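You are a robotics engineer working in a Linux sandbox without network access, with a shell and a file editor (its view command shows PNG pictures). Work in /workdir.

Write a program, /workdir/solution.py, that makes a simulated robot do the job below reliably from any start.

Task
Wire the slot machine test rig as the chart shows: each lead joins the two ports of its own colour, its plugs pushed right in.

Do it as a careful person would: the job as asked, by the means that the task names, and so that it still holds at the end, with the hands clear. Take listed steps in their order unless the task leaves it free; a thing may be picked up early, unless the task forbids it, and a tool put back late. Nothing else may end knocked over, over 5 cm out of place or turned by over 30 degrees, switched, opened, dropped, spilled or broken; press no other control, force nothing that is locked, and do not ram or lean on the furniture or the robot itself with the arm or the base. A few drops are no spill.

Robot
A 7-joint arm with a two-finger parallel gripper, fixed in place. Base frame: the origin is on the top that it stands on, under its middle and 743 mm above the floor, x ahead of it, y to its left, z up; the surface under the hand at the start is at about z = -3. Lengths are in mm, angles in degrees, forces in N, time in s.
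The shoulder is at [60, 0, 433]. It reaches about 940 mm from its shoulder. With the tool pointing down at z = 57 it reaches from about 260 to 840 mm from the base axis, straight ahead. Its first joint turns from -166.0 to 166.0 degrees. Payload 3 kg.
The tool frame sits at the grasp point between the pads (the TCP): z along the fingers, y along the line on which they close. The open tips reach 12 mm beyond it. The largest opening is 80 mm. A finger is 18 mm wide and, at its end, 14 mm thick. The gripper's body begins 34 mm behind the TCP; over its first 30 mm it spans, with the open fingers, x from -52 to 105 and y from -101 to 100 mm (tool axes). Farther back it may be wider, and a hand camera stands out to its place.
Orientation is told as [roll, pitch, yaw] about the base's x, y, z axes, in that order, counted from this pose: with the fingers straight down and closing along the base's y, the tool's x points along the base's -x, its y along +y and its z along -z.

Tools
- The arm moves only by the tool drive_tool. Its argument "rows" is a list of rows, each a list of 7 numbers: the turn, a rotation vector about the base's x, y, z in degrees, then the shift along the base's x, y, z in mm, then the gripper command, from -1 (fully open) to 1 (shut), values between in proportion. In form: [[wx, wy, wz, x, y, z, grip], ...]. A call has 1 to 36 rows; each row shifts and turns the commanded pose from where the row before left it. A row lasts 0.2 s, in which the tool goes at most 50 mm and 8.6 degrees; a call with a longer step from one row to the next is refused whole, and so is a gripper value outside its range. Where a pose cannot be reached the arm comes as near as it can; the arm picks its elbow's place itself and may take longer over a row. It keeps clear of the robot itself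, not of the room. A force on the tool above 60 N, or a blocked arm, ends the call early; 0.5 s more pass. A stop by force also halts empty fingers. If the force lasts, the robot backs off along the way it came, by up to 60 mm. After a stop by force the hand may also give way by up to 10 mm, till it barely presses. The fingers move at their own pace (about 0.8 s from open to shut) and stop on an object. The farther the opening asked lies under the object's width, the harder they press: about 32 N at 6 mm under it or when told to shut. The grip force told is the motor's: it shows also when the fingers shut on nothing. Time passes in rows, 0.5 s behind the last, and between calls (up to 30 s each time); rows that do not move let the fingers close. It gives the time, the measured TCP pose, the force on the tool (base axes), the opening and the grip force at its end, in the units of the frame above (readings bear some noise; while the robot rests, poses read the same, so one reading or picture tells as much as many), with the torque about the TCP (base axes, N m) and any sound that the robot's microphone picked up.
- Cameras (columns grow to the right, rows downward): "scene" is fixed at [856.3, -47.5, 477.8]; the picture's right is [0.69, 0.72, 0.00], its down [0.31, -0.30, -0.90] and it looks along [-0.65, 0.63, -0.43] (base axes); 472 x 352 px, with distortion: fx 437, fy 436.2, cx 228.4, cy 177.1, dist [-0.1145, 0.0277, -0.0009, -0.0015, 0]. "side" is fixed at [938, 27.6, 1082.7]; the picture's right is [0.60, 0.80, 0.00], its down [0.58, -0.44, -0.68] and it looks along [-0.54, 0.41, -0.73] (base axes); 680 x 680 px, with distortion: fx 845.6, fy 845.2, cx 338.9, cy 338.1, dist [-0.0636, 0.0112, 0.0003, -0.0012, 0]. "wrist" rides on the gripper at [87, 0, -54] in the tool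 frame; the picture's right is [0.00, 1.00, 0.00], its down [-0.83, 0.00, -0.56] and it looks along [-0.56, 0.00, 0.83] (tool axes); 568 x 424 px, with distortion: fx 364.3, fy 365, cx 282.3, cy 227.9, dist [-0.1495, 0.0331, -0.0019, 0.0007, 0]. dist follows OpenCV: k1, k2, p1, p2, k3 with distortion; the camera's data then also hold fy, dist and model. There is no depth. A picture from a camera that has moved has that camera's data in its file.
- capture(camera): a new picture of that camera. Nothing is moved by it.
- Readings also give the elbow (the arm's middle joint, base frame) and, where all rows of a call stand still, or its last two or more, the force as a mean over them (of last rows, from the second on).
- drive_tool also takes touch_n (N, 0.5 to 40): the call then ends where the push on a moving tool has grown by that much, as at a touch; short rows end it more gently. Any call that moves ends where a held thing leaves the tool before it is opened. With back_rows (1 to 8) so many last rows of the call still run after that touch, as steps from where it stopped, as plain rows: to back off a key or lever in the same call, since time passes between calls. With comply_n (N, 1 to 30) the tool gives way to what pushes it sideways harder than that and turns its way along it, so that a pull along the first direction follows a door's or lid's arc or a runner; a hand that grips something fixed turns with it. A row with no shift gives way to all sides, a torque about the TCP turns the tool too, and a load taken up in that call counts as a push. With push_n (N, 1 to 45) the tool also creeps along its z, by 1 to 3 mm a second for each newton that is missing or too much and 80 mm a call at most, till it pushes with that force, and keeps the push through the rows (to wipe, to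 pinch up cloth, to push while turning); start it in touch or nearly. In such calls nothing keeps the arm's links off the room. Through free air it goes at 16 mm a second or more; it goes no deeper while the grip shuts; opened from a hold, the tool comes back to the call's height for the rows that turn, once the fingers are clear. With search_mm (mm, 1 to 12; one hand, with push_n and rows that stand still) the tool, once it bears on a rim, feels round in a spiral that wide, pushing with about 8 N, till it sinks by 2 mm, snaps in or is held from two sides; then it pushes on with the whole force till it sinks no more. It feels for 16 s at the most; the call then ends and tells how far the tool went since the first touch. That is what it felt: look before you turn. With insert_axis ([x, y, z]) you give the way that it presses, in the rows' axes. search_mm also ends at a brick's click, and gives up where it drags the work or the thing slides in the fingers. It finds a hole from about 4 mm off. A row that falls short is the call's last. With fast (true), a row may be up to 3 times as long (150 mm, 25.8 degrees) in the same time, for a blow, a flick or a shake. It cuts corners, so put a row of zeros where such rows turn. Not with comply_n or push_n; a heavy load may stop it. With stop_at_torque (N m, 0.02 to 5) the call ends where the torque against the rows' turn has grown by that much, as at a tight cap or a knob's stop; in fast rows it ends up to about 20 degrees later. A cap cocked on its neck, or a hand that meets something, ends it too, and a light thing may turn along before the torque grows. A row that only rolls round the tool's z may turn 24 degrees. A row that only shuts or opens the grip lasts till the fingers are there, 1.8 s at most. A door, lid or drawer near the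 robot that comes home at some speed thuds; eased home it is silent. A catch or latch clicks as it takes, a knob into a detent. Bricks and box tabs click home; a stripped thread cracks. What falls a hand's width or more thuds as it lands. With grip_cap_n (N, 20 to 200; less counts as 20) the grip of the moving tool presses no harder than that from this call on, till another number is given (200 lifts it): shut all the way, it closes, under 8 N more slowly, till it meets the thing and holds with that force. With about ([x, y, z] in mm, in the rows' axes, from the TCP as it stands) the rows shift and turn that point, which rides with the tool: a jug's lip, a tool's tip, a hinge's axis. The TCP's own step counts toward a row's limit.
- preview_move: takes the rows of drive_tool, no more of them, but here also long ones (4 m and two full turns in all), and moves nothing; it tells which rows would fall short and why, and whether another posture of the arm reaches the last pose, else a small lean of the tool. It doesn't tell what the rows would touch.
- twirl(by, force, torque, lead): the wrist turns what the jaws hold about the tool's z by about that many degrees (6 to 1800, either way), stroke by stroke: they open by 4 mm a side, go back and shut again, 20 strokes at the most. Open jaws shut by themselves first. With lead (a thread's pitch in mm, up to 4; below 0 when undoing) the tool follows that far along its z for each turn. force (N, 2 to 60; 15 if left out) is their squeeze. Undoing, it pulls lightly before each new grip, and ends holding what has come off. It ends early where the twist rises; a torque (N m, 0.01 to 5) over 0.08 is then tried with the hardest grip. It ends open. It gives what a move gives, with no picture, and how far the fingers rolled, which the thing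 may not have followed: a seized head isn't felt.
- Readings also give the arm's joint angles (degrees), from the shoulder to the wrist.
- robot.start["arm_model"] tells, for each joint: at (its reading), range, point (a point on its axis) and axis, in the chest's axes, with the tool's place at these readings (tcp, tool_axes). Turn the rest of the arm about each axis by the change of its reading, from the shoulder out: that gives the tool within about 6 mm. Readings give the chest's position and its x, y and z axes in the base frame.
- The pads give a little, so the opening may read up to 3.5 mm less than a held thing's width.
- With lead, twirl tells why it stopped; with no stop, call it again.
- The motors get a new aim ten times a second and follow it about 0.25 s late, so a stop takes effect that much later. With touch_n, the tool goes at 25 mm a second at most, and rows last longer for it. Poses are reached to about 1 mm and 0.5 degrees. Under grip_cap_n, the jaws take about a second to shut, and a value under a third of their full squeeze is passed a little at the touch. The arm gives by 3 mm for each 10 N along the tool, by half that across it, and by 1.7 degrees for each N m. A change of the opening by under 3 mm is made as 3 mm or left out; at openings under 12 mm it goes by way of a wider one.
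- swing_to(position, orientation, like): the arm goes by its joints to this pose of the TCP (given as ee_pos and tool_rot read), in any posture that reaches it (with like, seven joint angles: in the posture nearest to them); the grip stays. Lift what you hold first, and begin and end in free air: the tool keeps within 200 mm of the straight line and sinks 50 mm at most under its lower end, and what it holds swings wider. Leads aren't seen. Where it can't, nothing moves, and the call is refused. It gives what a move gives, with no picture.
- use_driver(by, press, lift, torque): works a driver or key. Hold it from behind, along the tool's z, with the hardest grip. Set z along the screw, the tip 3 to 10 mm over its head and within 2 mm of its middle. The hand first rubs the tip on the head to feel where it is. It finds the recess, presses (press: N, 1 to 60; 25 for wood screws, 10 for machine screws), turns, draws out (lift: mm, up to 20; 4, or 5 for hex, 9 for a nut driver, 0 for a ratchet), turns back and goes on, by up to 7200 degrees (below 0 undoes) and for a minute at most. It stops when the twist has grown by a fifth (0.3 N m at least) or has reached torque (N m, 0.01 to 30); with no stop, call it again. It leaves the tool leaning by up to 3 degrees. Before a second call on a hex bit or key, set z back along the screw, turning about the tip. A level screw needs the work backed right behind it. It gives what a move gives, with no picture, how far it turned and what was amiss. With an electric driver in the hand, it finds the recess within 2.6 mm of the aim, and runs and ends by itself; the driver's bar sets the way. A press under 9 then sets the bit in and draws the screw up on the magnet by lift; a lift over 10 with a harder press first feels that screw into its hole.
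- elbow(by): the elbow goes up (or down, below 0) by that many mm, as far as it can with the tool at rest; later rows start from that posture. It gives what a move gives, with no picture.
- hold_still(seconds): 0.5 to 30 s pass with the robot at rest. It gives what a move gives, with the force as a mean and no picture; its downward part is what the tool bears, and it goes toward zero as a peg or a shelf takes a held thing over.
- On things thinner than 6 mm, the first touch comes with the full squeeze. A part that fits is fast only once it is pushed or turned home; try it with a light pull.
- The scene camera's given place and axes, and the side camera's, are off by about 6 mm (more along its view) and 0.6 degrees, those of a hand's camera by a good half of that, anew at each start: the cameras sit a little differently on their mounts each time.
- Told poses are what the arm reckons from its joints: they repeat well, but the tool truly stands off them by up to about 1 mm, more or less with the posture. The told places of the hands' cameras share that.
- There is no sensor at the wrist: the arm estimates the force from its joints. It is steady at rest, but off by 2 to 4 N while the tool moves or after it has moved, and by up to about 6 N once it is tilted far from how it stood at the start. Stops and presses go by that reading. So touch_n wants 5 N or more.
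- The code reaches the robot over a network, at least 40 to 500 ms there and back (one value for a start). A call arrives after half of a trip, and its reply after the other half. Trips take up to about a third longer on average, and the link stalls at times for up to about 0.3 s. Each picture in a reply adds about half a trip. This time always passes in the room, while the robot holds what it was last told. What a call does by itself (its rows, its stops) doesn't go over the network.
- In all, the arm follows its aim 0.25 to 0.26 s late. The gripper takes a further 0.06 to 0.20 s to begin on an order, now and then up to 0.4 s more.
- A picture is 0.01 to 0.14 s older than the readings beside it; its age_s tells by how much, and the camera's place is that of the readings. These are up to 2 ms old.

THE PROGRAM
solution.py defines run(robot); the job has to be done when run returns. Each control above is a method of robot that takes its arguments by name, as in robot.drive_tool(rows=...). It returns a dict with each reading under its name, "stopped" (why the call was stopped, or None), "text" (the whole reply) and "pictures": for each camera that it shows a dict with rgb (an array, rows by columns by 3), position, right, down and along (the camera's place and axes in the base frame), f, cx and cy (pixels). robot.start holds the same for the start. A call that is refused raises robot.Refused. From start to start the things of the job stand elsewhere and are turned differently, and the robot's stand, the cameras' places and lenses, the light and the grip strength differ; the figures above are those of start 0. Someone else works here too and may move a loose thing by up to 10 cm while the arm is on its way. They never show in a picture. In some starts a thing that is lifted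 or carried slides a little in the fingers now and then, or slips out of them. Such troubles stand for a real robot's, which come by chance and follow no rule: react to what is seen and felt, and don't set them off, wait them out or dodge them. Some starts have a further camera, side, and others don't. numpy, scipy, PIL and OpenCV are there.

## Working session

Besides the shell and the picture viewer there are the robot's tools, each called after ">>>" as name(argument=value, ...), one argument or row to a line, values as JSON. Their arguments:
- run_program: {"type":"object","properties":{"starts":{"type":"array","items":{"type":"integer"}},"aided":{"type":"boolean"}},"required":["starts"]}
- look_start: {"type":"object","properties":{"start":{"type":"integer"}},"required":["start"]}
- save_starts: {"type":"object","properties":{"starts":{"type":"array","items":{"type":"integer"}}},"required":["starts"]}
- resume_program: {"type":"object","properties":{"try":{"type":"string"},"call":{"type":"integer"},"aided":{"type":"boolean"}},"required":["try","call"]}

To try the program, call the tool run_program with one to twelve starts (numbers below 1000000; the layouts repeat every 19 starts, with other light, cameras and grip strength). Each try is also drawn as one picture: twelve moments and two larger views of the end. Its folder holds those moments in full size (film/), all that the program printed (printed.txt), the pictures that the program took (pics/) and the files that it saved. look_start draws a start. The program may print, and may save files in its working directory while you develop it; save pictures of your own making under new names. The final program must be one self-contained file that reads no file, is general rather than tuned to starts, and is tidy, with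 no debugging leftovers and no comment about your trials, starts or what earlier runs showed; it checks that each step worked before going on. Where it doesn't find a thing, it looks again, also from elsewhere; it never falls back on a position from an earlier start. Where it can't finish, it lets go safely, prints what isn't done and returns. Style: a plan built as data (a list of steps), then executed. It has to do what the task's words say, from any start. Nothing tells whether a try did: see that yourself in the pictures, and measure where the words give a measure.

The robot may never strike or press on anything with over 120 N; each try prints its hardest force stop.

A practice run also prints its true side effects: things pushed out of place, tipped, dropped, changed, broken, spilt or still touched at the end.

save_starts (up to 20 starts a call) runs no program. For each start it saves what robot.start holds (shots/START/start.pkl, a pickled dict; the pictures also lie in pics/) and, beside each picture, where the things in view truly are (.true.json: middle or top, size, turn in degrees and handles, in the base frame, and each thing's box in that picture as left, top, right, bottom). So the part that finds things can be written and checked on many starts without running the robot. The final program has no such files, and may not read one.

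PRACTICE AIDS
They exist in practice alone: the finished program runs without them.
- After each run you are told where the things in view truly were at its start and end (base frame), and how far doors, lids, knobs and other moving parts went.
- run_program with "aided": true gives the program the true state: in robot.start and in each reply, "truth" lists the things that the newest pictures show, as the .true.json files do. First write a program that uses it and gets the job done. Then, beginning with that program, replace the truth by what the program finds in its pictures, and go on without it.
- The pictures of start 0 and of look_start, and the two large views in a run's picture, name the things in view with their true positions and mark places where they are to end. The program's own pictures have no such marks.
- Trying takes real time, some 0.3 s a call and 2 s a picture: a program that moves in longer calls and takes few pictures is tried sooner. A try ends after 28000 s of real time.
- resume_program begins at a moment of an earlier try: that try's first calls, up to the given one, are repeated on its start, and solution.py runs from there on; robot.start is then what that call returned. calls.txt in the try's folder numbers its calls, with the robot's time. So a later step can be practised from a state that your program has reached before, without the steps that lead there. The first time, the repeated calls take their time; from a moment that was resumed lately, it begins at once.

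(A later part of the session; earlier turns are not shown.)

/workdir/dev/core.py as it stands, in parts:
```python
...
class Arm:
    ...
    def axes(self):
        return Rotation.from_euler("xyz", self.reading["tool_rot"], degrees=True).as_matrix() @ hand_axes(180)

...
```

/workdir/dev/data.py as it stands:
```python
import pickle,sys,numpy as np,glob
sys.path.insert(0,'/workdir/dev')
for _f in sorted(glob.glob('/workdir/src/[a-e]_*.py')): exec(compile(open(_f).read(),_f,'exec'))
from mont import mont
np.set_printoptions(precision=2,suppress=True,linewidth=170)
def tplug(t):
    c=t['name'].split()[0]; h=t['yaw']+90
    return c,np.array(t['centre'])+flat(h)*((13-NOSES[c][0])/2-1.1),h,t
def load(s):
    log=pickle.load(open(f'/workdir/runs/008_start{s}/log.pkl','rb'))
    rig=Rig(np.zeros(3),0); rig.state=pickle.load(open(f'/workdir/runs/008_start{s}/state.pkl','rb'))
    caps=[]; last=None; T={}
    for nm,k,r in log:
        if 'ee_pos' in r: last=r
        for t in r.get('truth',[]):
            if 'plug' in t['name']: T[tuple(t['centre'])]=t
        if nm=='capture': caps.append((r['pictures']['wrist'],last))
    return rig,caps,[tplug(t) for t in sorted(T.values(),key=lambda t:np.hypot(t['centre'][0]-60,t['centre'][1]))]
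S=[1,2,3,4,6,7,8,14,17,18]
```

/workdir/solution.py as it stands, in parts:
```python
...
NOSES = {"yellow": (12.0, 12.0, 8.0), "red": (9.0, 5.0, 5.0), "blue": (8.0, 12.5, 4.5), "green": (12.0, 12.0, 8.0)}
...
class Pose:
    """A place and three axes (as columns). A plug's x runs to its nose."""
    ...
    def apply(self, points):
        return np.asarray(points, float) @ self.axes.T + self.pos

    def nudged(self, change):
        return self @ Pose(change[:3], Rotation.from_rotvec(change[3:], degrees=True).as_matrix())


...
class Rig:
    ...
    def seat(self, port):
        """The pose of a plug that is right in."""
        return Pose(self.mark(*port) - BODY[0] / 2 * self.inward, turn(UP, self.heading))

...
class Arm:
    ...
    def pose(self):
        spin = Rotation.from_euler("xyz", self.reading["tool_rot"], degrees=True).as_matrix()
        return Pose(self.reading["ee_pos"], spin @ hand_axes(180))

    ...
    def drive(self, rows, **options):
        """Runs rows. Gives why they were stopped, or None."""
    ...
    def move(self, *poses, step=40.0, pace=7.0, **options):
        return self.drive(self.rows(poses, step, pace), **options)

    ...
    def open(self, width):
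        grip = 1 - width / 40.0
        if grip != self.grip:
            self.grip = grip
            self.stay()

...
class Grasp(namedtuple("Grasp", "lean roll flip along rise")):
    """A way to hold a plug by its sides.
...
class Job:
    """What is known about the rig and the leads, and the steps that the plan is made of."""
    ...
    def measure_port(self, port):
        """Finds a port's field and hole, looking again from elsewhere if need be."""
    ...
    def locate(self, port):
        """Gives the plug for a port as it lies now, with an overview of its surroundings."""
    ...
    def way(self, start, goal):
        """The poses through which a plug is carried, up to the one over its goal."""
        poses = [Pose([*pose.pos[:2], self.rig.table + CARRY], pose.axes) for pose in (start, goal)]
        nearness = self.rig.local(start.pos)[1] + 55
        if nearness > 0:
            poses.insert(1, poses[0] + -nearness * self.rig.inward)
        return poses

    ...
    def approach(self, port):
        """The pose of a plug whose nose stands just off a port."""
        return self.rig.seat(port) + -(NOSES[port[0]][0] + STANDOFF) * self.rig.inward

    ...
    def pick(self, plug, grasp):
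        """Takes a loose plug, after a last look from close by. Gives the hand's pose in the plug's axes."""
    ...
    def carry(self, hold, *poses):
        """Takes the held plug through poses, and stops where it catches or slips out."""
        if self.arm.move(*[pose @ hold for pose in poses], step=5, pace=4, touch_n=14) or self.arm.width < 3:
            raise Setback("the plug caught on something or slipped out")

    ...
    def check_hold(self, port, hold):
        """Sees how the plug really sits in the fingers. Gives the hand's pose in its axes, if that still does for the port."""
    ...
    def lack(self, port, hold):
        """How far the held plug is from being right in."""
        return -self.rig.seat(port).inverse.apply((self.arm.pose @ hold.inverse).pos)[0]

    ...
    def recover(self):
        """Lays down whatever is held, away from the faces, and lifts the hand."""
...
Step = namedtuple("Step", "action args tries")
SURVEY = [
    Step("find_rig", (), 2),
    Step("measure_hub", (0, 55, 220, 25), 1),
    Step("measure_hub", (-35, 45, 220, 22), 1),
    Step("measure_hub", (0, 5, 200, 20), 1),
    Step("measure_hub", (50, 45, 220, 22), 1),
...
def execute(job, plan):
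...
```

```bash
cd /workdir && ls runs/014_start9 start0/pics; wc runs/014_start9/say.txt; grep -v '^ *#' runs/014_start9/say.txt | cut -c1-150 | head -150; cat dev/x_head.py dev/x1.py dev/held.py dev/mont.py
```

```text
runs/014_start9:
calls.txt
film.png
printed.txt
say.txt
solution.py

start0/pics:
000_scene.json
000_scene.png
000_side.json
000_side.png
000_wrist.json
000_wrist.png
  725  8455 46577 runs/014_start9/say.txt
find_rig
overlook #34 blueP(333.5 -117.0 7.1 h-16) greenP(226.0 -85.1 7.0 h-51) greenP(113.4 -102.0 6.8 h10)
overlook #37 yellowP(-188.1 -65.4 7.0 h-28) yellowP(-118.6 -125.6 6.9 h-12) redP(-37.6 -164.4 6.9 h-4) blueP(-12.2 -94.8 7.1 h29) greenP(227.2 -85.7 6
overlook #40 yellowP(-117.2 -126.8 7.0 h-13) yellowP(-187.3 -66.5 7.0 h-29) redP(-36.8 -165.5 6.9 h-5) redP(-321.9 -55.3 6.9 h4) blueP(-11.6 -95.9 7.0
= port_order [[yellow hub] [yellow unit] [green hub] [green unit] ..8]
connect [yellow hub]
    overlook #43 yellowP(-187.6 -65.7 7.0 h-28) yellowP(-117.5 -126.1 7.2 h-12) redP(-36.8 -164.8 6.9 h-5) redP(-321.1 -55.0 7.0 h5) blueP(-11.5 -95.2
  pick yellowP(-117.5 -126.1 7.2 h-12) G(22, 0, 0, -4, 0)
  = pick p(-4.0 0.0 8.5)
  insert [yellow hub] p(-4.0 0.0 8.5)
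    hold #52 [-0.2  0.3 -0.9] [-0.2 -1.2  0.4]
    push [yellow hub] p(-3.5 -0.3 9.4)
    = push False
    hold #70 [-0.2  0.4 -0. ] [ 0.6  0.7 -0.1]
    push [yellow hub] p(-3.5 -0.6 9.4)
    = push True
  inspect #90 0.09
connect [yellow unit]
    overlook #93 yellowP(-186.6 -57.1 7.2 h10) redP(-321.7 -55.2 7.1 h4) redP(-37.1 -165.3 7.0 h-4) blueP(-11.7 -95.8 7.0 h29)
  pick yellowP(-186.6 -57.1 7.2 h10) G(22, 0, 0, -4, 0)
  = pick p(-3.9 0.0 9.1)
  insert [yellow unit] p(-3.9 0.0 9.1)
    hold #101 [-0.1  0.5 -0.2] [-0.7 -1.7 -0.1]
    push [yellow unit] p(-3.5 -0.6 9.4)
    = push False
    hold #116 [-0.4  0.2 -0.5] [ 0.  -0.7  0.6]
    push [yellow unit] p(-3.0 -0.8 9.9)
    = push False
    hold #132 [ 0.2 -0.   0.4] [ 0.5 -0.7  0.2]
    push [yellow unit] p(-3.1 -0.7 9.5)
    = push False
    !! insert Setback('the plug did not go in')
  !! connect Setback('the plug did not go in')
recover
connect [yellow unit]
    overlook #154 yellowP(-206.4 -94.9 7.2 h22) redP(-321.5 -54.9 7.0 h4) redP(-36.9 -165.1 6.9 h-5) blueP(-11.6 -95.6 7.0 h28)
  pick yellowP(-206.4 -94.9 7.2 h22) G(22, 0, 0, -4, 0)
  = pick p(-4.8 0.0 9.5)
  insert [yellow unit] p(-4.8 0.0 9.5)
    hold #162 [-0.8  0.9 -0.1] [-0.1 -1.3  0.3]
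    push [yellow unit] p(-3.8 -0.9 9.6)
    = push True
  inspect #178 -0.54
connect [green hub]
    overlook #181 redP(-37.7 -163.4 6.9 h-4) blueP(-12.5 -94.0 7.1 h29) greenP(227.2 -85.5 6.8 h-52) greenP(114.2 -102.2 7.0 h9)
  pick greenP(114.2 -102.2 7.0 h9) G(22, 0, 0, -4, 0)
  = pick p(-5.0 0.0 10.3)
  insert [green hub] p(-5.0 0.0 10.3)
    hold #189 [-2.2  0.6 -0.9] [ 0.2  0.1 -0.2]
    push [green hub] p(-2.8 -0.5 11.1)
    = push True
  inspect #202 -0.81
connect [green unit]
    overlook #205 blueP(332.8 -117.3 7.2 h-16) greenP(209.2 -82.7 7.0 h-94)
  = plan_shift [G(0, 12, 1, -4, 0) P(209.2 -90.0 7.0 h0)]
  pick greenP(209.2 -82.7 7.0 h-94) G(0, 12, 1, -4, 0)
  = pick p(-3.9 -2.4 10.7)
  lay p(-3.9 -2.4 10.7) P(209.2 -90.0 7.0 h0)
    overlook #221 blueP(332.9 -117.0 7.2 h-16) greenP(191.5 -76.5 7.0 h-20)
  pick greenP(191.5 -76.5 7.0 h-20) G(22, 0, 0, -4, 0)
  = pick p(-4.1 0.0 8.7)
  insert [green unit] p(-4.1 0.0 8.7)
    hold #229 [-0.1  0.5  0.5] [-0.4  4.7  0.1]
    push [green unit] p(-4.7 -0.6 7.8)
    = push True
  inspect #250 -0.22
connect [blue unit]
    overlook #253 blueP(333.5 -116.8 7.1 h-16)
  = plan_shift [G(6, -21, 0, -4, 0) P(333.5 -105.0 7.0 h0)]
  pick blueP(333.5 -116.8 7.1 h-16) G(6, -21, 0, -4, 0)
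  = pick p(-4.4 4.7 14.9)
  lay p(-4.4 4.7 14.9) P(333.5 -105.0 7.0 h0)
    overlook #268 blueP(333.8 -104.1 7.1 h-2)
  pick blueP(333.8 -104.1 7.1 h-2) G(0, -18, 0, -9, 0)
  = pick p(-9.0 3.7 12.9)
  insert [blue unit] p(-9.0 3.7 12.9)
      !! check_hold Setback('the plug sits badly in the fingers')
    !! insert Setback('the plug sits badly in the fingers')
  !! connect Setback('the plug sits badly in the fingers')
recover
connect [blue unit]
    overlook #285 blueP(342.8 -91.1 7.1 h-1)
  = plan_shift [G(6, -21, 0, -4, 0) P(342.8 -90.0 7.0 h0)]
  pick blueP(342.8 -91.1 7.1 h-1) G(6, -21, 0, -4, 0)
  = pick p(-4.3 4.7 14.7)
  lay p(-4.3 4.7 14.7) P(342.8 -90.0 7.0 h0)
    overlook #300 blueP(342.6 -89.5 7.1 h-1)
  pick blueP(342.6 -89.5 7.1 h-1) G(0, -18, 0, -9, 0)
  = pick p(-9.5 3.7 12.8)
  insert [blue unit] p(-9.5 3.7 12.8)
    hold #310 [-3.8 -0.3 -2.1] [-3.2  1.6 -0.2]
    push [blue unit] p(-6.2 3.2 14.9)
    = push True
  inspect #333 None
  !! connect Setback('the plug is not right in')
recover
connect [blue unit]
    overlook #337 blueP(354.5 -34.4 7.1 h-6)
    overlook #340 blueP(354.1 -35.2 7.1 h-6)
  pick blueP(354.1 -35.2 7.1 h-6) G(0, -12, 0, -9, 0)
  = pick p(-8.7 2.4 10.5)
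  insert [blue unit] p(-8.7 2.4 10.5)
    hold #350 [-1.5  0.9 -0.7] [-1.3  0.4  0.4]
    push [blue unit] p(-7.3 1.3 11.1)
    = push False
      !! check_hold Setback('the plug sits badly in the fingers')
    !! insert Setback('the plug sits badly in the fingers')
  !! connect Setback('the plug sits badly in the fingers')
recover
connect [blue unit]
    overlook #376 blueP(349.6 -56.2 7.1 h-6)
  pick blueP(349.6 -56.2 7.1 h-6) G(0, -15, 0, -9, 0)
  = pick p(-9.1 3.1 11.8)
  insert [blue unit] p(-9.1 3.1 11.8)
    hold #386 [-2.   0.6 -1.9] [-4.2  1.1 -0.6]
    push [blue unit] p(-7.4 1.4 13.7)
    = push False
      !! check_hold Setback('the plug sits badly in the fingers')
    !! insert Setback('the plug sits badly in the fingers')
  !! connect Setback('the plug sits badly in the fingers')
recover
connect [blue hub]
    overlook #411 redP(-37.8 -164.4 6.9 h-4) blueP(-7.4 -95.3 7.1 h45)
  pick blueP(-7.4 -95.3 7.1 h45) G(22, 0, 0, -4, 0)
  = pick p(-4.8 0.0 9.2)
  insert [blue hub] p(-4.8 0.0 9.2)
    hold #419 [-1.3  0.9 -0.6] [-0.1  0.6  0.2]
    push [blue hub] p(-3.6 -0.9 9.7)
    = push True
  inspect #432 0.30
connect [red hub]
    overlook #435 redP(-37.0 -163.9 7.1 h-4)
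  pick redP(-37.0 -163.9 7.1 h-4) G(22, 0, 0, -4, 0)
  = pick p(-4.1 0.0 8.2)
  insert [red hub] p(-4.1 0.0 8.2)
    hold #444 [-0.2  0.6 -1.5] [ 0.5 -4.5 -0.1]
    push [red hub] p(-3.1 -0.5 9.9)
    = push True
  inspect #458 -0.73
connect [red unit]
    overlook #461 redP(-322.0 -55.7 7.2 h4)
  pick redP(-322.0 -55.7 7.2 h4) G(22, 0, 0, -4, 0)
  = pick p(-3.7 0.0 8.6)
  insert [red unit] p(-3.7 0.0 8.6)
    hold #469 [ 0.2  0.3 -0.5] [-0.3 -4.5 -0. ]
    push [red unit] p(-3.3 -0.4 9.4)
    = push False
    hold #484 [0.2 0.4 0.1] [-0.1 -0.4  0. ]
    push [red unit] p(-3.4 -0.7 9.3)
    = push False


import pickle as _pk
def resume_job(robot, path):
    log, state = _pk.load(open(f'/workdir/runs/{path}/log.pkl', 'rb'))
    class R:
        start = {**log[0][2], **robot.start}; Refused = robot.Refused
        def __getattr__(s, n): return getattr(robot, n)
    job = Job(R()); job.rig = Rig(np.zeros(3), 0); job.rig.state = state; job.arm.grip = 1.0 if robot.start["gripper_force"] > 5 else 1 - robot.start["gripper_width"] / 40
    return job
def teller(job, port, hold):
    f_ = open('say.txt', 'w')
    def say(tag):
        r = job.arm.reading; A = job.rig.frame.axes; p = job.rig.seat(port).inverse @ job.arm.pose @ hold.inverse
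        print(f'{tag:10s} t{r["clock"]:.0f} depth {job.depth(port, hold):.1f} y,z', p.pos[1:].round(1), 'rot', Rotation.from_matrix(p.axes).as_rotvec(degrees=True).round(1), 'F', (np.array(r['wrist_force']) @ A).round(), (np.array(r.get('mean force', [0, 0, 0])) @ A).round(), r.get('heard', ''), (r['stopped'] or '')[8:60], file=f_, flush=True)
    return say
def run(robot):
    job = resume_job(robot, '009_start9'); arm = job.arm; n = job.rig.inward
    port = ('blue' if job.rig.local(arm.pose.pos)[0] > 0 else 'yellow', 'hub'); nose = NOSES[port[0]][0]
    hold = Grasp(22, 0, 0, -4, 0).hold; say = teller(job, port, hold)
    for name in ('comply', 'push', 'search', 'slant', 'comply1', 'plain'):
        arm.move(job.approach(port) @ hold, step=5); say('back')
        sc, pose = job.see_plug(port[0], arm.pose @ hold.inverse, (4, 2, 4, 4, 5, 1.5)); d = (arm.pose @ hold.inverse).inverse @ pose
        print(round(sc, 2), d.pos.round(1), Rotation.from_matrix(d.axes).as_rotvec(degrees=True).round(1))
        seat = job.rig.seat(port) @ hold
        arm.move(seat + -(nose + 3) * n, step=4); arm.move(seat + -(nose + 2) * n); say('near')
        try:
            if name == 'comply': arm.move(seat + 11 * n, step=1.5, comply_n=3, touch_n=40)
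            if name == 'comply1': arm.move(seat + 11 * n, step=1.5, comply_n=1)
            if name == 'push': arm.stay(10, push_n=40, insert_axis=n.tolist())
            if name == 'search': arm.stay(2, push_n=44, search_mm=4, insert_axis=n.tolist())
            if name == 'slant':
                arm.move(seat + 5 * n, step=2, touch_n=12); say('touch'); z = arm.pose.axes[:, 2]
                arm.move(arm.pose + 14 * n + 7 * (z @ n) * z, step=1.5, touch_n=40)
            if name == 'plain': arm.move(seat + 11 * n, step=1.5, touch_n=40)
        except robot.Refused as e: print(name, e)
        say(name); arm.move(arm.pose); say('relax')
import sys; sys.path.insert(0,'/workdir/dev')
from data import *
def loadrun(path):
    log,state=pickle.load(open(f'/workdir/runs/{path}/log.pkl','rb')); rig=Rig(np.zeros(3),0); rig.state=state
    return log,rig
def handpose(r): return Pose(r['ee_pos'],Rotation.from_euler('xyz',r['tool_rot'],degrees=True).as_matrix()@hand_axes(180))
def pics(log):
    last=None
    for i,(nm,kw,r) in enumerate(log):
        if 'ee_pos' in r: last=r
        if nm=='capture': yield i,r['pictures'].get('wrist'),last,r.get('truth',[])
import cv2,numpy as np
def mont(ims,cols,path='/tmp/a.png',size=None):
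    ims=[cv2.resize(i,size,interpolation=cv2.INTER_CUBIC) if size else i for i in ims]
    ims=[np.ascontiguousarray(i if i.ndim==3 else cv2.cvtColor(i,cv2.COLOR_GRAY2RGB)) for i in ims]
    h=max(i.shape[0] for i in ims); w=max(i.shape[1] for i in ims)
    ims=[np.pad(i,((0,h-i.shape[0]),(0,w-i.shape[1]),(0,0))) for i in ims]
    while len(ims)%cols: ims.append(ims[0]*0)
    cv2.imwrite(path,np.vstack([np.hstack(ims[i:i+cols]) for i in range(0,len(ims),cols)])[...,::-1])
```

View /workdir/start0/pics/000_side.png

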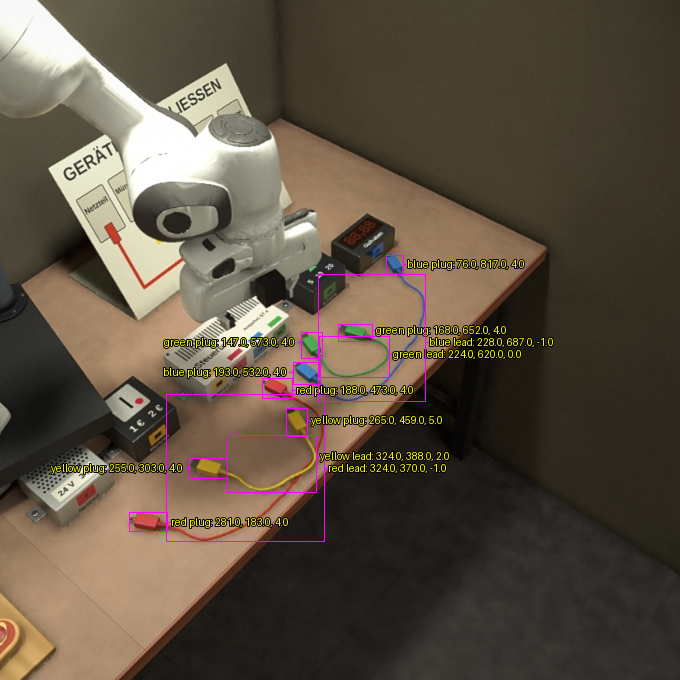

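```bash
cd /workdir && sed -n 1,110p runs/014_start9/say.txt | grep -v overlook | cut -c1-130; grep -n "connect \[red unit" runs/014_start9/say.txt
```

```text
find_rig
= port_order [[yellow hub] [yellow unit] [green hub] [green unit] ..8]
connect [yellow hub]
  pick yellowP(-117.5 -126.1 7.2 h-12) G(22, 0, 0, -4, 0)
  = pick p(-4.0 0.0 8.5)
  insert [yellow hub] p(-4.0 0.0 8.5)
    hold #52 [-0.2  0.3 -0.9] [-0.2 -1.2  0.4]
    #55 t76 [-71.7 -31.6  39.4] F [-1. -3. -3.] w 17.9 {'touch_n': 12} TOUCH 
    #57 t85 [-72.8 -26.9  38.9] F [-2.  0.  2.] w 17.9 {'push_n': 20, 'search_mm': 3} in row 2: it sank and bears again, or is hel
    push [yellow hub] p(-3.5 -0.3 9.4)
      #58 t86 [-73.  -26.9  39.3] F [-0. -9. -2.] w 17.9 {}  
      #59 t87 [-72.8 -26.7  39.7] F [ -2. -19.  -5.] w 17.9 {}  
      #60 t88 [-72.9 -26.5  39.9] F [ -1. -30.  -7.] w 17.9 {}  
      #61 t89 [-73.  -25.9  39.9] F [ -2. -36.  -6.] w 17.9 {}  
      #62 t90 [-73.1 -25.7  40. ] F [ -2. -41.  -5.] w 17.9 {}  
      #63 t91 [-73.2 -25.3  39.9] F [ -2. -45.  -3.] w 17.9 {}  
      #64 t92 [-73.3 -25.2  39.9] F [ -2. -47.  -0.] w 17.9 {}  
      #65 t93 [-73.1 -25.   39.9] F [ -2. -48.  -0.] w 17.9 {}  
      #66 t94 [-73.  -24.3  39.9] F [ -0. -50.  -4.] w 17.9 {}  
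      #67 t95 [-72.9 -23.9  39.7] F [ -1. -53.  -4.] w 17.9 {}  
      #68 t97 [-72.4 -21.8  38.9] F [ 1. -2. -0.] w 17.9 {}  {'heard': 'snap'}
    = push False
    #69 t99 [-72.7 -50.5  38.9] F [-0.  1.  1.] w 17.9 {}  {'heard': 'pop'}
    hold #70 [-0.2  0.4 -0. ] [ 0.6  0.7 -0.1]
    #73 t104 [-72.1 -32.   39. ] F [-3. -5. -4.] w 17.9 {'touch_n': 12} TOUCH 
    #75 t111 [-71.2 -28.8  38.5] F [-1.  4.  1.] w 17.9 {'push_n': 20, 'search_mm': 4} in row 2: it sank and bears again, or is he
    push [yellow hub] p(-3.5 -0.6 9.4)
      #76 t112 [-71.2 -28.2  38.9] F [-1. -7. -1.] w 17.9 {}  
      #77 t113 [-71.3 -27.2  39.2] F [ -1. -16.  -5.] w 17.9 {}  
      #78 t114 [-71.2 -26.2  39.3] F [ -2. -23.  -4.] w 17.9 {}  
      #79 t116 [-71.6 -25.5  39.3] F [ -2. -33.  -5.] w 17.9 {}  
      #80 t117 [-71.7 -25.4  39.4] F [ -1. -40.  -5.] w 17.9 {}  
      #81 t118 [-71.8 -25.3  39.5] F [ -1. -44.  -4.] w 17.9 {}  
      #82 t119 [-71.8 -25.2  39.5] F [ -3. -47.  -5.] w 17.9 {}  
      #83 t120 [-71.9 -25.1  39.6] F [ -0. -50.  -4.] w 17.9 {}  
      #84 t121 [-71.4 -21.3  39.2] F [ -1. -42.  -1.] w 18.1 {}  {'heard': 'snap'}
      #85 t122 [-71.3 -21.3  38.5] F [ 1. -3. -2.] w 17.9 {}  
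    = push True
  inspect #90 0.09
connect [yellow unit]
  pick yellowP(-186.6 -57.1 7.2 h10) G(22, 0, 0, -4, 0)
  = pick p(-3.9 0.0 9.1)
  insert [yellow unit] p(-3.9 0.0 9.1)
    hold #101 [-0.1  0.5 -0.2] [-0.7 -1.7 -0.1]
    #104 t151 [-204.5  -28.4   39.8] F [ 1. -3. -0.] w 17.9 {'touch_n': 12} TOUCH 
    push [yellow unit] p(-3.5 -0.6 9.4)
      #105 t152 [-204.5  -28.2   40.1] F [ -2. -13.  -3.] w 17.9 {}  
      #106 t154 [-204.5  -27.9   40.2] F [ -4. -22.  -3.] w 17.9 {}  
      #107 t155 [-204.6  -26.6   40.5] F [ -3. -30.  -4.] w 17.9 {}  
      #108 t156 [-204.6  -26.3   40.7] F [ -4. -40.  -6.] w 17.9 {}  
      #109 t157 [-204.7  -26.    40.6] F [ -5. -44.  -1.] w 17.9 {}  
      #110 t158 [-204.6  -25.8   40.6] F [ -3. -49. -11.] w 17.9 {}  
      #111 t159 [-204.8  -25.6   40.5] F [ -4. -47.   4.] w 18.1 {}  
      #112 t160 [-204.7  -25.5   40.7] F [  0. -50.  -3.] w 17.9 {}  
      #113 t161 [-204.8  -25.3   40.6] F [  3. -53. -11.] w 17.9 {}  
      #114 t162 [-204.6  -24.1   39.5] F [-2. -5. -4.] w 17.9 {}  
    = push False
    hold #116 [-0.4  0.2 -0.5] [ 0.  -0.7  0.6]
    #119 t170 [-204.8  -28.6   39.7] F [0. 2. 2.] w 17.9 {'touch_n': 12} TOUCH 
    #121 t176 [-204.6  -27.4   39.7] F [ 1. -2.  0.] w 17.9 {'push_n': 20, 'search_mm': 4} in row 2: it sank and bears again, or i
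    push [yellow unit] p(-3.0 -0.8 9.9)
      #122 t177 [-204.7  -27.3   40. ] F [  1. -11.  -3.] w 17.9 {}  
      #123 t178 [-204.7  -27.1   40.2] F [ -3. -21.  -3.] w 17.9 {}  
      #124 t180 [-204.9  -26.9   40.6] F [ -2. -32.  -7.] w 17.9 {}  
      #125 t181 [-204.8  -26.2   40.5] F [ -2. -38.  -4.] w 17.9 {}  
      #126 t182 [-204.7  -25.7   40.5] F [ -0. -44.  -6.] w 17.9 {}  
      #127 t183 [-204.8  -25.4   40.3] F [ -1. -47.  -5.] w 17.9 {}  
      #128 t184 [-204.8  -25.3   40.3] F [ -1. -46.   4.] w 18.1 {}  
      #129 t185 [-204.8  -25.    40.2] F [ -4. -51.   1.] w 18.1 {}  
      #130 t186 [-204.5  -23.2   39.2] F [ 2. -3. -1.] w 18.1 {}  
    = push False
    hold #132 [ 0.2 -0.   0.4] [ 0.5 -0.7  0.2]
    #135 t193 [-204.8  -30.3   40. ] F [-1.  0. -0.] w 18.1 {'touch_n': 12} TOUCH 
    #137 t202 [-205.5  -27.1   41.3] F [-0. -1.  4.] w 18.1 {'push_n': 20, 'search_mm': 5} in row 2: it sank and bears again, or i
    push [yellow unit] p(-3.1 -0.7 9.5)
      #138 t204 [-205.5  -27.    41.4] F [ -2. -13.  -4.] w 18.1 {}  
      #139 t205 [-205.5  -27.    41.5] F [ -3. -26.  -6.] w 18.1 {}  
      #140 t206 [-205.5  -26.9   41.5] F [ -4. -36.  -9.] w 18.1 {}  
      #141 t207 [-205.5  -26.8   41.6] F [ -2. -43. -12.] w 18.1 {}  
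      #142 t208 [-205.6  -26.8   41.5] F [ -4. -44.   0.] w 18.1 {}  
      #143 t209 [-205.7  -26.7   41.5] F [ -1. -47.  -2.] w 18.1 {}  
      #144 t210 [-205.7  -26.6   41.5] F [ -0. -49.  -3.] w 18.1 {}  
      #145 t211 [-205.6  -26.3   41.6] F [ -1. -51.   3.] w 18.1 {}  
      #146 t212 [-205.5  -26.6   41. ] F [-1. -8. -2.] w 18.1 {}  
    = push False
    !! insert Setback('the plug did not go in')
  !! connect Setback('the plug did not go in')
recover
connect [yellow unit]
  pick yellowP(-206.4 -94.9 7.2 h22) G(22, 0, 0, -4, 0)
  = pick p(-4.8 0.0 9.5)
  insert [yellow unit] p(-4.8 0.0 9.5)
    hold #162 [-0.8  0.9 -0.1] [-0.1 -1.3  0.3]
    #165 t248 [-204.6  -29.    39.7] F [-2.  3.  3.] w 17.9 {'touch_n': 12} TOUCH 
    push [yellow unit] p(-3.8 -0.9 9.6)
      #166 t249 [-204.6  -28.9   40.1] F [ -3. -10.  -2.] w 17.9 {}  
      #167 t250 [-204.5  -27.8   40.4] F [ -2. -19.  -5.] w 17.9 {}  
      #168 t252 [-204.5  -27.    40.3] F [ -3. -27.  -4.] w 17.9 {}  
      #169 t252 [-204.7  -26.1   40.4] F [ -2. -35.  -3.] w 17.9 {}  
      #170 t254 [-204.7  -25.8   40.5] F [ -2. -40.  -5.] w 17.9 {}  
      #171 t254 [-204.8  -23.8   40.2] F [ -3. -44. -12.] w 18.1 {}  
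      #172 t256 [-204.7  -22.4   39.9] F [ -2. -42.   2.] w 17.9 {}  {'heard': 'snap'}
      #173 t257 [-204.5  -22.6   39.6] F [-1. -3.  2.] w 17.9 {}  
    = push True
283:connect [red unit]
334:connect [red unit]
387:connect [red unit]
440:connect [red unit]
604:connect [red unit]
657:connect [red unit]
707:connect [red unit]
```

```bash
cd /workdir && sed -n 283,334p runs/014_start9/say.txt | grep -v overlook | cut -c1-120; sed -n 690,725p runs/014_start9/say.txt | grep -v overlook | cut -c1-120; cat runs/013_start9/say.txt | cut -c1-150 | head -30
```

```text
connect [red unit]
  pick redP(-322.0 -55.7 7.2 h4) G(22, 0, 0, -4, 0)
  = pick p(-3.7 0.0 8.6)
  insert [red unit] p(-3.7 0.0 8.6)
    hold #469 [ 0.2  0.3 -0.5] [-0.3 -4.5 -0. ]
    #472 t763 [-344.7  -30.9   40.6] F [-4. -3.  2.] w 17.9 {'touch_n': 12} TOUCH 
    push [red unit] p(-3.3 -0.4 9.4)
      #473 t764 [-344.7  -29.6   40.9] F [ -4. -10.   1.] w 17.9 {}  
      #474 t765 [-344.9  -28.2   41. ] F [ -1. -20.  -2.] w 17.9 {}  
      #475 t766 [-345.   -27.8   41.3] F [ -1. -28.  -5.] w 17.9 {}  
      #476 t767 [-344.9  -27.3   41.3] F [ -0. -36.  -4.] w 17.9 {}  
      #477 t768 [-344.9  -27.    41.4] F [ -0. -40.  -3.] w 17.9 {}  
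      #478 t769 [-345.2  -26.4   41.7] F [ -3. -45.  -1.] w 17.9 {}  
      #479 t770 [-345.2  -26.3   41.7] F [ -2. -48.  -2.] w 17.9 {}  
      #480 t771 [-345.2  -26.2   41.8] F [  0. -50.  -3.] w 17.9 {}  
      #481 t772 [-345.3  -25.9   41.7] F [  2. -50.  -0.] w 17.9 {}  
      #482 t774 [-344.9  -25.2   40.4] F [ 1. -7. -2.] w 17.9 {}  
    = push False
    hold #484 [0.2 0.4 0.1] [-0.1 -0.4  0. ]
    #487 t780 [-344.3  -32.2   40.4] F [-1. -3.  1.] w 17.9 {'touch_n': 12} TOUCH 
    #489 t789 [-345.3  -28.    42.2] F [-0. -2. -1.] w 17.9 {'push_n': 20, 'search_mm': 4} in row 2: it sank and bears a
    push [red unit] p(-3.4 -0.7 9.3)
      #490 t790 [-345.3  -27.8   42.5] F [ -0. -11.  -4.] w 17.9 {}  
      #491 t791 [-345.4  -27.7   42.9] F [ -1. -22.  -5.] w 17.9 {}  
      #492 t792 [-345.4  -27.5   43.2] F [ -5. -32.  -5.] w 17.9 {}  
      #493 t793 [-345.6  -27.3   43.5] F [ -2. -40.  -5.] w 17.9 {}  
      #494 t794 [-345.6  -27.    43.5] F [ -2. -44.  -2.] w 17.9 {}  
      #495 t795 [-345.7  -26.9   43.6] F [ -0. -46.  -3.] w 17.9 {}  
      #496 t796 [-345.4  -26.7   43.4] F [ -2. -48.  -1.] w 17.9 {}  
      #497 t797 [-345.4  -26.7   43.4] F [  0. -50.  -2.] w 17.9 {}  
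      #498 t799 [-345.5  -26.9   42.6] F [ 1. -8. -7.] w 17.9 {}  
    = push False
    hold #500 [ 0.2  0.3 -0.6] [ 0.8 -0.1  0.1]
    #503 t805 [-344.7  -32.1   40.9] F [-5. -3.  2.] w 17.9 {'touch_n': 12} TOUCH 
    #505 t813 [-344.5  -28.6   41. ] F [-1.  0.  1.] w 17.9 {'push_n': 20, 'search_mm': 5} in row 2: it sank and bears a
    push [red unit] p(-3.6 -0.9 9.9)
      #506 t814 [-344.6  -28.5   41.3] F [ -1. -10.  -1.] w 17.9 {}  
      #507 t815 [-344.6  -28.1   41.6] F [ -1. -19.  -4.] w 17.9 {}  
      #508 t816 [-344.7  -27.7   42. ] F [ -2. -30.  -5.] w 17.9 {}  
      #509 t817 [-344.6  -27.5   42.1] F [ -1. -36.  -4.] w 17.9 {}  
      #510 t818 [-344.7  -27.1   42.1] F [ -1. -41.  -2.] w 17.9 {}  
      #511 t819 [-344.7  -27.    42.3] F [ -1. -46.  -4.] w 17.9 {}  
      #512 t820 [-344.7  -26.6   42.4] F [ -2. -48.  -1.] w 17.9 {}  
      #513 t821 [-344.7  -26.5   42.4] F [ -1. -50.  -2.] w 17.9 {}  
      #514 t823 [-344.5  -26.9   41.3] F [ 0. -7. -5.] w 17.9 {}  
    = push False
    !! insert Setback('the plug did not go in')
  !! connect Setback('the plug did not go in')
recover
  #517 t831 [-345.2 -100.1   17.5] F [-0. -1.  1.] w 17.9 {'touch_n': 8} TOUCH 
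connect [red unit]
    hold #968 [-0.3 -0.3 -0.5] [ 0.5  0.4 -0.4]
    #971 t1543 [-345.   -30.4   40.7] F [-3. -5. -2.] w 17.9 {'touch_n': 12} TOUCH 
    #973 t1553 [-346.4  -27.3   42. ] F [-1. -0.  0.] w 17.9 {'push_n': 20, 'search_mm': 5} in row 2: it sank and bears 
    push [red unit] p(-2.4 -0.6 10.2)
      #974 t1554 [-346.5  -27.2   42.3] F [-1. -9. -2.] w 17.9 {}  
      #975 t1555 [-346.6  -27.2   42.7] F [ -2. -20.  -3.] w 17.9 {}  
      #976 t1557 [-346.7  -27.    43. ] F [ -2. -30.  -6.] w 17.9 {}  
      #977 t1558 [-346.7  -26.9   43.2] F [ -1. -40.  -5.] w 17.9 {}  
      #978 t1559 [-346.7  -26.5   43.2] F [ -2. -42.  -3.] w 17.9 {}  
      #979 t1560 [-346.7  -25.9   43. ] F [ -2. -46.  -2.] w 17.9 {}  
      #980 t1560 [-346.7  -25.9   43.1] F [  0. -48.  -2.] w 17.9 {}  
      #981 t1562 [-346.7  -25.8   43.1] F [ -1. -50.   0.] w 17.9 {}  
      #982 t1563 [-346.8  -26.5   41.9] F [ 1. -6. -3.] w 17.9 {}  
    = push False
    !! insert Setback('the plug did not go in')
  !! connect Setback('the plug did not go in')
recover
connect [red unit]
  pick redP(-347.5 -95.0 7.2 h16) G(22, 0, 0, -4, 0)
  = pick p(-4.5 0.0 8.5)
  insert [red unit] p(-4.5 0.0 8.5)
    hold #998 [-1.3  0.8 -0.9] [ 0.1 -3.2  0.8]
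    #1001 t1600 [-344.9  -30.5   40.3] F [-4. -5. -1.] w 18.1 {'touch_n': 12} TOUCH 
    push [red unit] p(-2.7 -0.8 9.5)
      #1002 t1601 [-344.8  -29.1   40.2] F [ -4. -12.   0.] w 18.1 {}  
      #1003 t1602 [-345.   -27.5   40.3] F [ -3. -19.  -2.] w 18.1 {}  
      #1004 t1603 [-345.3  -26.4   40.7] F [ -2. -27.  -2.] w 18.1 {}  
      #1005 t1604 [-345.3  -26.    40.9] F [ -1. -35.  -4.] w 18.1 {}  
      #1006 t1605 [-345.1  -26.    40.9] F [ -4. -41.  -6.] w 18.1 {}  
      #1007 t1606 [-345.4  -22.9   40.8] F [ -1. -38.  -2.] w 18.1 {}  {'heard': 'snap'}
      #1008 t1608 [-345.4  -22.6   39.9] F [-5. -7. -2.] w 18.1 {}  
    = push True
  inspect #1013 -0.73
withdraw
cpu 60
back       t455 depth 43.9 y,z [-40.1  27.7] rot [-0.4 -4.5  1.4] F [-0. -2. -0.] [0. 0. 0.]  in row 3: the force on the tool passed its limit at 
near       t460 depth 35.1 y,z [-34.9  28.3] rot [-2.  -3.7  1.2] F [0. 2. 3.] [0. 0. 0.]  in row 2: the force on the tool passed its limit at 
comply     t467 depth 14.2 y,z [13.4 17.3] rot [ 1.7 -0.5  0.6] F [ 0. -1.  1.] [0. 0. 0.]  
relax      t468 depth 14.2 y,z [13.2 17.4] rot [ 1.7 -0.5  0.6] F [ 0. -1.  1.] [ 0. -1.  1.]  
back       t470 depth -18.5 y,z [ 0.1 -0.1] rot [0.2 0.2 0.1] F [-2. -0. -1.] [0. 0. 0.]  
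near       t473 depth -1.6 y,z [-0.6 -0.4] rot [-0.1 -0.1 -0.2] F [-0. -1. -1.] [0. 0. 0.]  
push       t476 depth 16.7 y,z [-0.4  1.2] rot [-0.4  1.9 -0.2] F [  8. -41.  -9.] [  5. -25.  -5.]  
relax      t477 depth 16.7 y,z [-0.4  1.2] rot [-0.4  1.9 -0.2] F [  8. -41.  -9.] [  8. -41.  -9.]  
back       t479 depth -3.0 y,z [ 0.1 -1. ] rot [ 0.3 -2.1  0.3] F [ 0. -0.  1.] [0. 0. 0.]  
near       t482 depth -2.3 y,z [-0.4 -0. ] rot [0.2 0.2 0.3] F [-0. -2. -0.] [0. 0. 0.]  
search     t500 depth 16.7 y,z [-3.5 -1.1] rot [-2.9  0.4  0.2] F [-14.  -7.   5.] [-2. -8. -0.]  
relax      t501 depth 16.7 y,z [-3.5 -1.1] rot [-2.9  0.4  0.2] F [-15.  -7.   4.] [-15.  -7.   5.]  
back       t504 depth -13.0 y,z [-4.9 -2. ] rot [-0.1 -0.3  0. ] F [-1.  0.  1.] [0. 0. 0.]  
near       t506 depth -2.0 y,z [ 0.  -0.1] rot [ 0.   0.4 -0. ] F [-0. -1.  0.] [0. 0. 0.]  
touch      t509 depth 12.4 y,z [-0.7 -0.2] rot [ 0.3 -0.  -0. ] F [-1. -2. -0.] [0. 0. 0.]  
slant      t512 depth 16.5 y,z [-0.5  0.1] rot [ 0.   1.1 -0. ] F [  4. -28.  -4.] [0. 0. 0.]  
relax      t513 depth 16.5 y,z [-0.6  0.2] rot [-0.1  1.1  0. ] F [  4. -28.  -4.] [  4. -28.  -4.]  
back       t515 depth -6.5 y,z [-1.1 -1.9] rot [ 0.1 -1.1 -0.2] F [-1. -0. -2.] [0. 0. 0.]  
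near       t518 depth -2.9 y,z [0.3 0.1] rot [-0.  -0.2 -0.2] F [-2. -1. -2.] [0. 0. 0.]  
comply1    t521 depth 16.5 y,z [-1.1  1.4] rot [ 1.8  0.2 -0.4] F [-1. -8. -2.] [0. 0. 0.]  
relax      t522 depth 16.5 y,z [-1.1  1.4] rot [ 1.9  0.2 -0.3] F [-1. -8. -2.] [-1. -8. -2.]  
back       t524 depth -15.3 y,z [-0.6  0.6] rot [ 0.2 -0.2 -0.2] F [-1.  0.  1.] [0. 0. 0.]  
near       t528 depth -2.1 y,z [0.1 0.6] rot [-0.1  0.2  0.3] F [-1. -1.  2.] [0. 0. 0.]  
plain      t531 depth 16.5 y,z [0.  0.4] rot [ 0.2  0.1 -0.1] F [ -0. -10.  -1.] [0. 0. 0.]  
relax      t532 depth 16.5 y,z [0.  0.4] rot [ 0.2  0.2 -0.1] F [ -0. -10.  -0.] [ -0. -10.  -1.]  
```

```bash
cd /workdir && cat > dev/xh.py <<'EOF'


_f = open('say.txt', 'w')
def P(*a): print(*a, file=_f, flush=True)
def rv(m): return Rotation.from_matrix(m).as_rotvec(degrees=True)
def state(job, port, hold, tag):
    r = job.arm.reading; S = job.rig.seat(port); p = S.inverse @ job.arm.pose @ hold.inverse
    F = np.array(r['wrist_force']) @ S.axes; T = np.array(r['torque']) @ S.axes
    mouth = S.apply([17, 0, 0]); Tm = T + np.cross((job.arm.pose.pos - mouth) @ S.axes, F) / 1000
    P(f'{tag:7s} lack {-p.pos[0]:5.1f} tipyz', p.apply([22, 0, 0])[1:].round(1), 'rot', rv(p.axes).round(1), 'F', F.round(), 'Tm', Tm.round(2), r.get('heard', ''), (r['stopped'] or '')[8:40])
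def setup(robot, port, grasp=None):
    job = Job(robot)
    execute(job, SURVEY[:5] + ([Step("measure_port", (port,), 1)] if port[1] == 'unit' else []))
    return job
def fetch(job, port, grasp):
    if port not in job.measured: job.measure_port(port)
    plug, overview = job.locate(port)
    hold = job.pick(plug, grasp)
    job.carry(hold, *job.way(plug.pose, job.approach(port)), job.approach(port))
    return hold
def servo(job, ideal, forward, gain=0.8, extra=None):
    arm = job.arm; n = job.rig.inward; here = arm.pose
    d = ideal.pos - here.pos; d = gain * (d - (d @ n) * n) + forward * n
    w = gain * rv(ideal.axes @ here.axes.T)
    return arm.drive([[*w.tolist(), *d.tolist(), arm.grip]])
EOF
cat > dev/x2.py <<'EOF'
def run(robot):
    job = setup(robot, ('yellow', 'hub')); arm = job.arm; n = job.rig.inward
    for port in (('yellow', 'hub'), ('red', 'unit')):
        hold = fetch(job, port, Grasp(22, 0, 0, -4, 0)); nose = NOSES[port[0]][0]
        for off in ([0]*6, [0,0,1,0,0,0], [0,0,-1,0,0,0], [0,1,0,0,0,0], [0,-1,0,0,0,0], [0,0,0,0,3,0], [0,0,0,0,-3,0], [0,0,0,0,0,3], [0]*6):
            h2 = job.check_hold(port, hold); d = hold @ h2.inverse; hold = h2
            P('=====', port, off, 'hold change', d.pos.round(1), rv(d.axes).round(1))
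            S = job.rig.seat(port); M = Pose([20, 0, 0], np.eye(3))
            ideal = S @ hold; skew = (S @ M).nudged(np.array(off, float)) @ M.inverse @ hold
            arm.snapped = False
            arm.move(ideal + -(nose + 3) * n, step=4); servo(job, ideal, 0.5); state(job, port, hold, 'near')
            for k in range(24):
                F = -arm.force @ n
                st = servo(job, skew if job.lack(port, hold) < nose - 2 else ideal, 3 if F < 25 else 2); state(job, port, hold, 'push')
                if arm.snapped or st or -arm.force @ n > 53: break
            arm.move(arm.pose + -25 * n, step=4); state(job, port, hold, 'back')
            for k in range(3): arm.move(job.approach(port) @ hold, step=4)
        job.recover()
EOF
cat src/[a-e]_*.py dev/xh.py dev/x2.py > solution.py
```

```text
(no output)
```

>>> run_program(
  starts=[9],
  aided=true,
)

```text
start 9: the program ran to its end; ended at 488 s after 422 calls; force stops 4, the hardest at 66 N; side effects: none; picture: runs/015_start9/film.png
truly, at the start (base frame, mm): red lead middle [190.0, -470.0, -1.0]; red plug middle [348.0, -461.0, 6.0], turned -15.0 degrees; red plug middle [91.0, -299.0, 6.0], turned -7.0 degrees; yellow lead middle [209.0, -426.0, 1.0]; yellow plug middle [278.0, -406.0, 6.0], turned -24.0 degrees; yellow plug middle [221.0, -334.0, 6.0], turned -40.0 degrees; green lead middle [544.0, -493.0, 1.0]; green plug middle [509.0, -429.0, 6.0], turned -2.0 degrees; green plug middle [623.0, -434.0, 6.0], turned -62.0 degrees; blue lead middle [538.0, -529.0, 1.0]; blue plug middle [387.0, -398.0, 6.0], turned 18.0 degrees; blue plug middle [720.0, -488.0, 6.0], turned -27.0 degrees
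truly, at the end (base frame, mm): red lead middle [162.0, -486.0, -5.0]; red plug middle [346.0, -461.0, 6.0], turned -34.0 degrees; red plug middle [60.0, -337.0, 6.0], turned -13.0 degrees; yellow lead middle [255.0, -420.0, 1.0]; yellow plug middle [329.0, -387.0, 6.0], turned -17.0 degrees; yellow plug middle [220.0, -324.0, 6.0], turned -7.0 degrees; green lead middle [544.0, -493.0, 1.0]; green plug middle [509.0, -429.0, 6.0], turned -2.0 degrees; green plug middle [623.0, -434.0, 6.0], turned -62.0 degrees; blue lead middle [538.0, -529.0, 1.0]; blue plug middle [387.0, -398.0, 6.0], turned 18.0 degrees; blue plug middle [720.0, -488.0, 6.0], turned -27.0 degrees; salami baguette middle [-183.0, -273.0, 21.0], turned -6.0 degrees; serving board middle [-174.0, -229.0, 4.0], turned -11.0 degrees; courgette baguette middle [-165.0, -183.0, 21.0], turned -14.0 degrees; white pizza box inner wall middle [-317.0, -191.0, 0.0], turned to 0.0 degrees (shut 90.0, open 0.0)
truly, parts that move: white pizza box inner wall turns from 90 (shut) to 0 (open) degrees: 0 at the start, 0 to 0 on the way, 0 at the end
```

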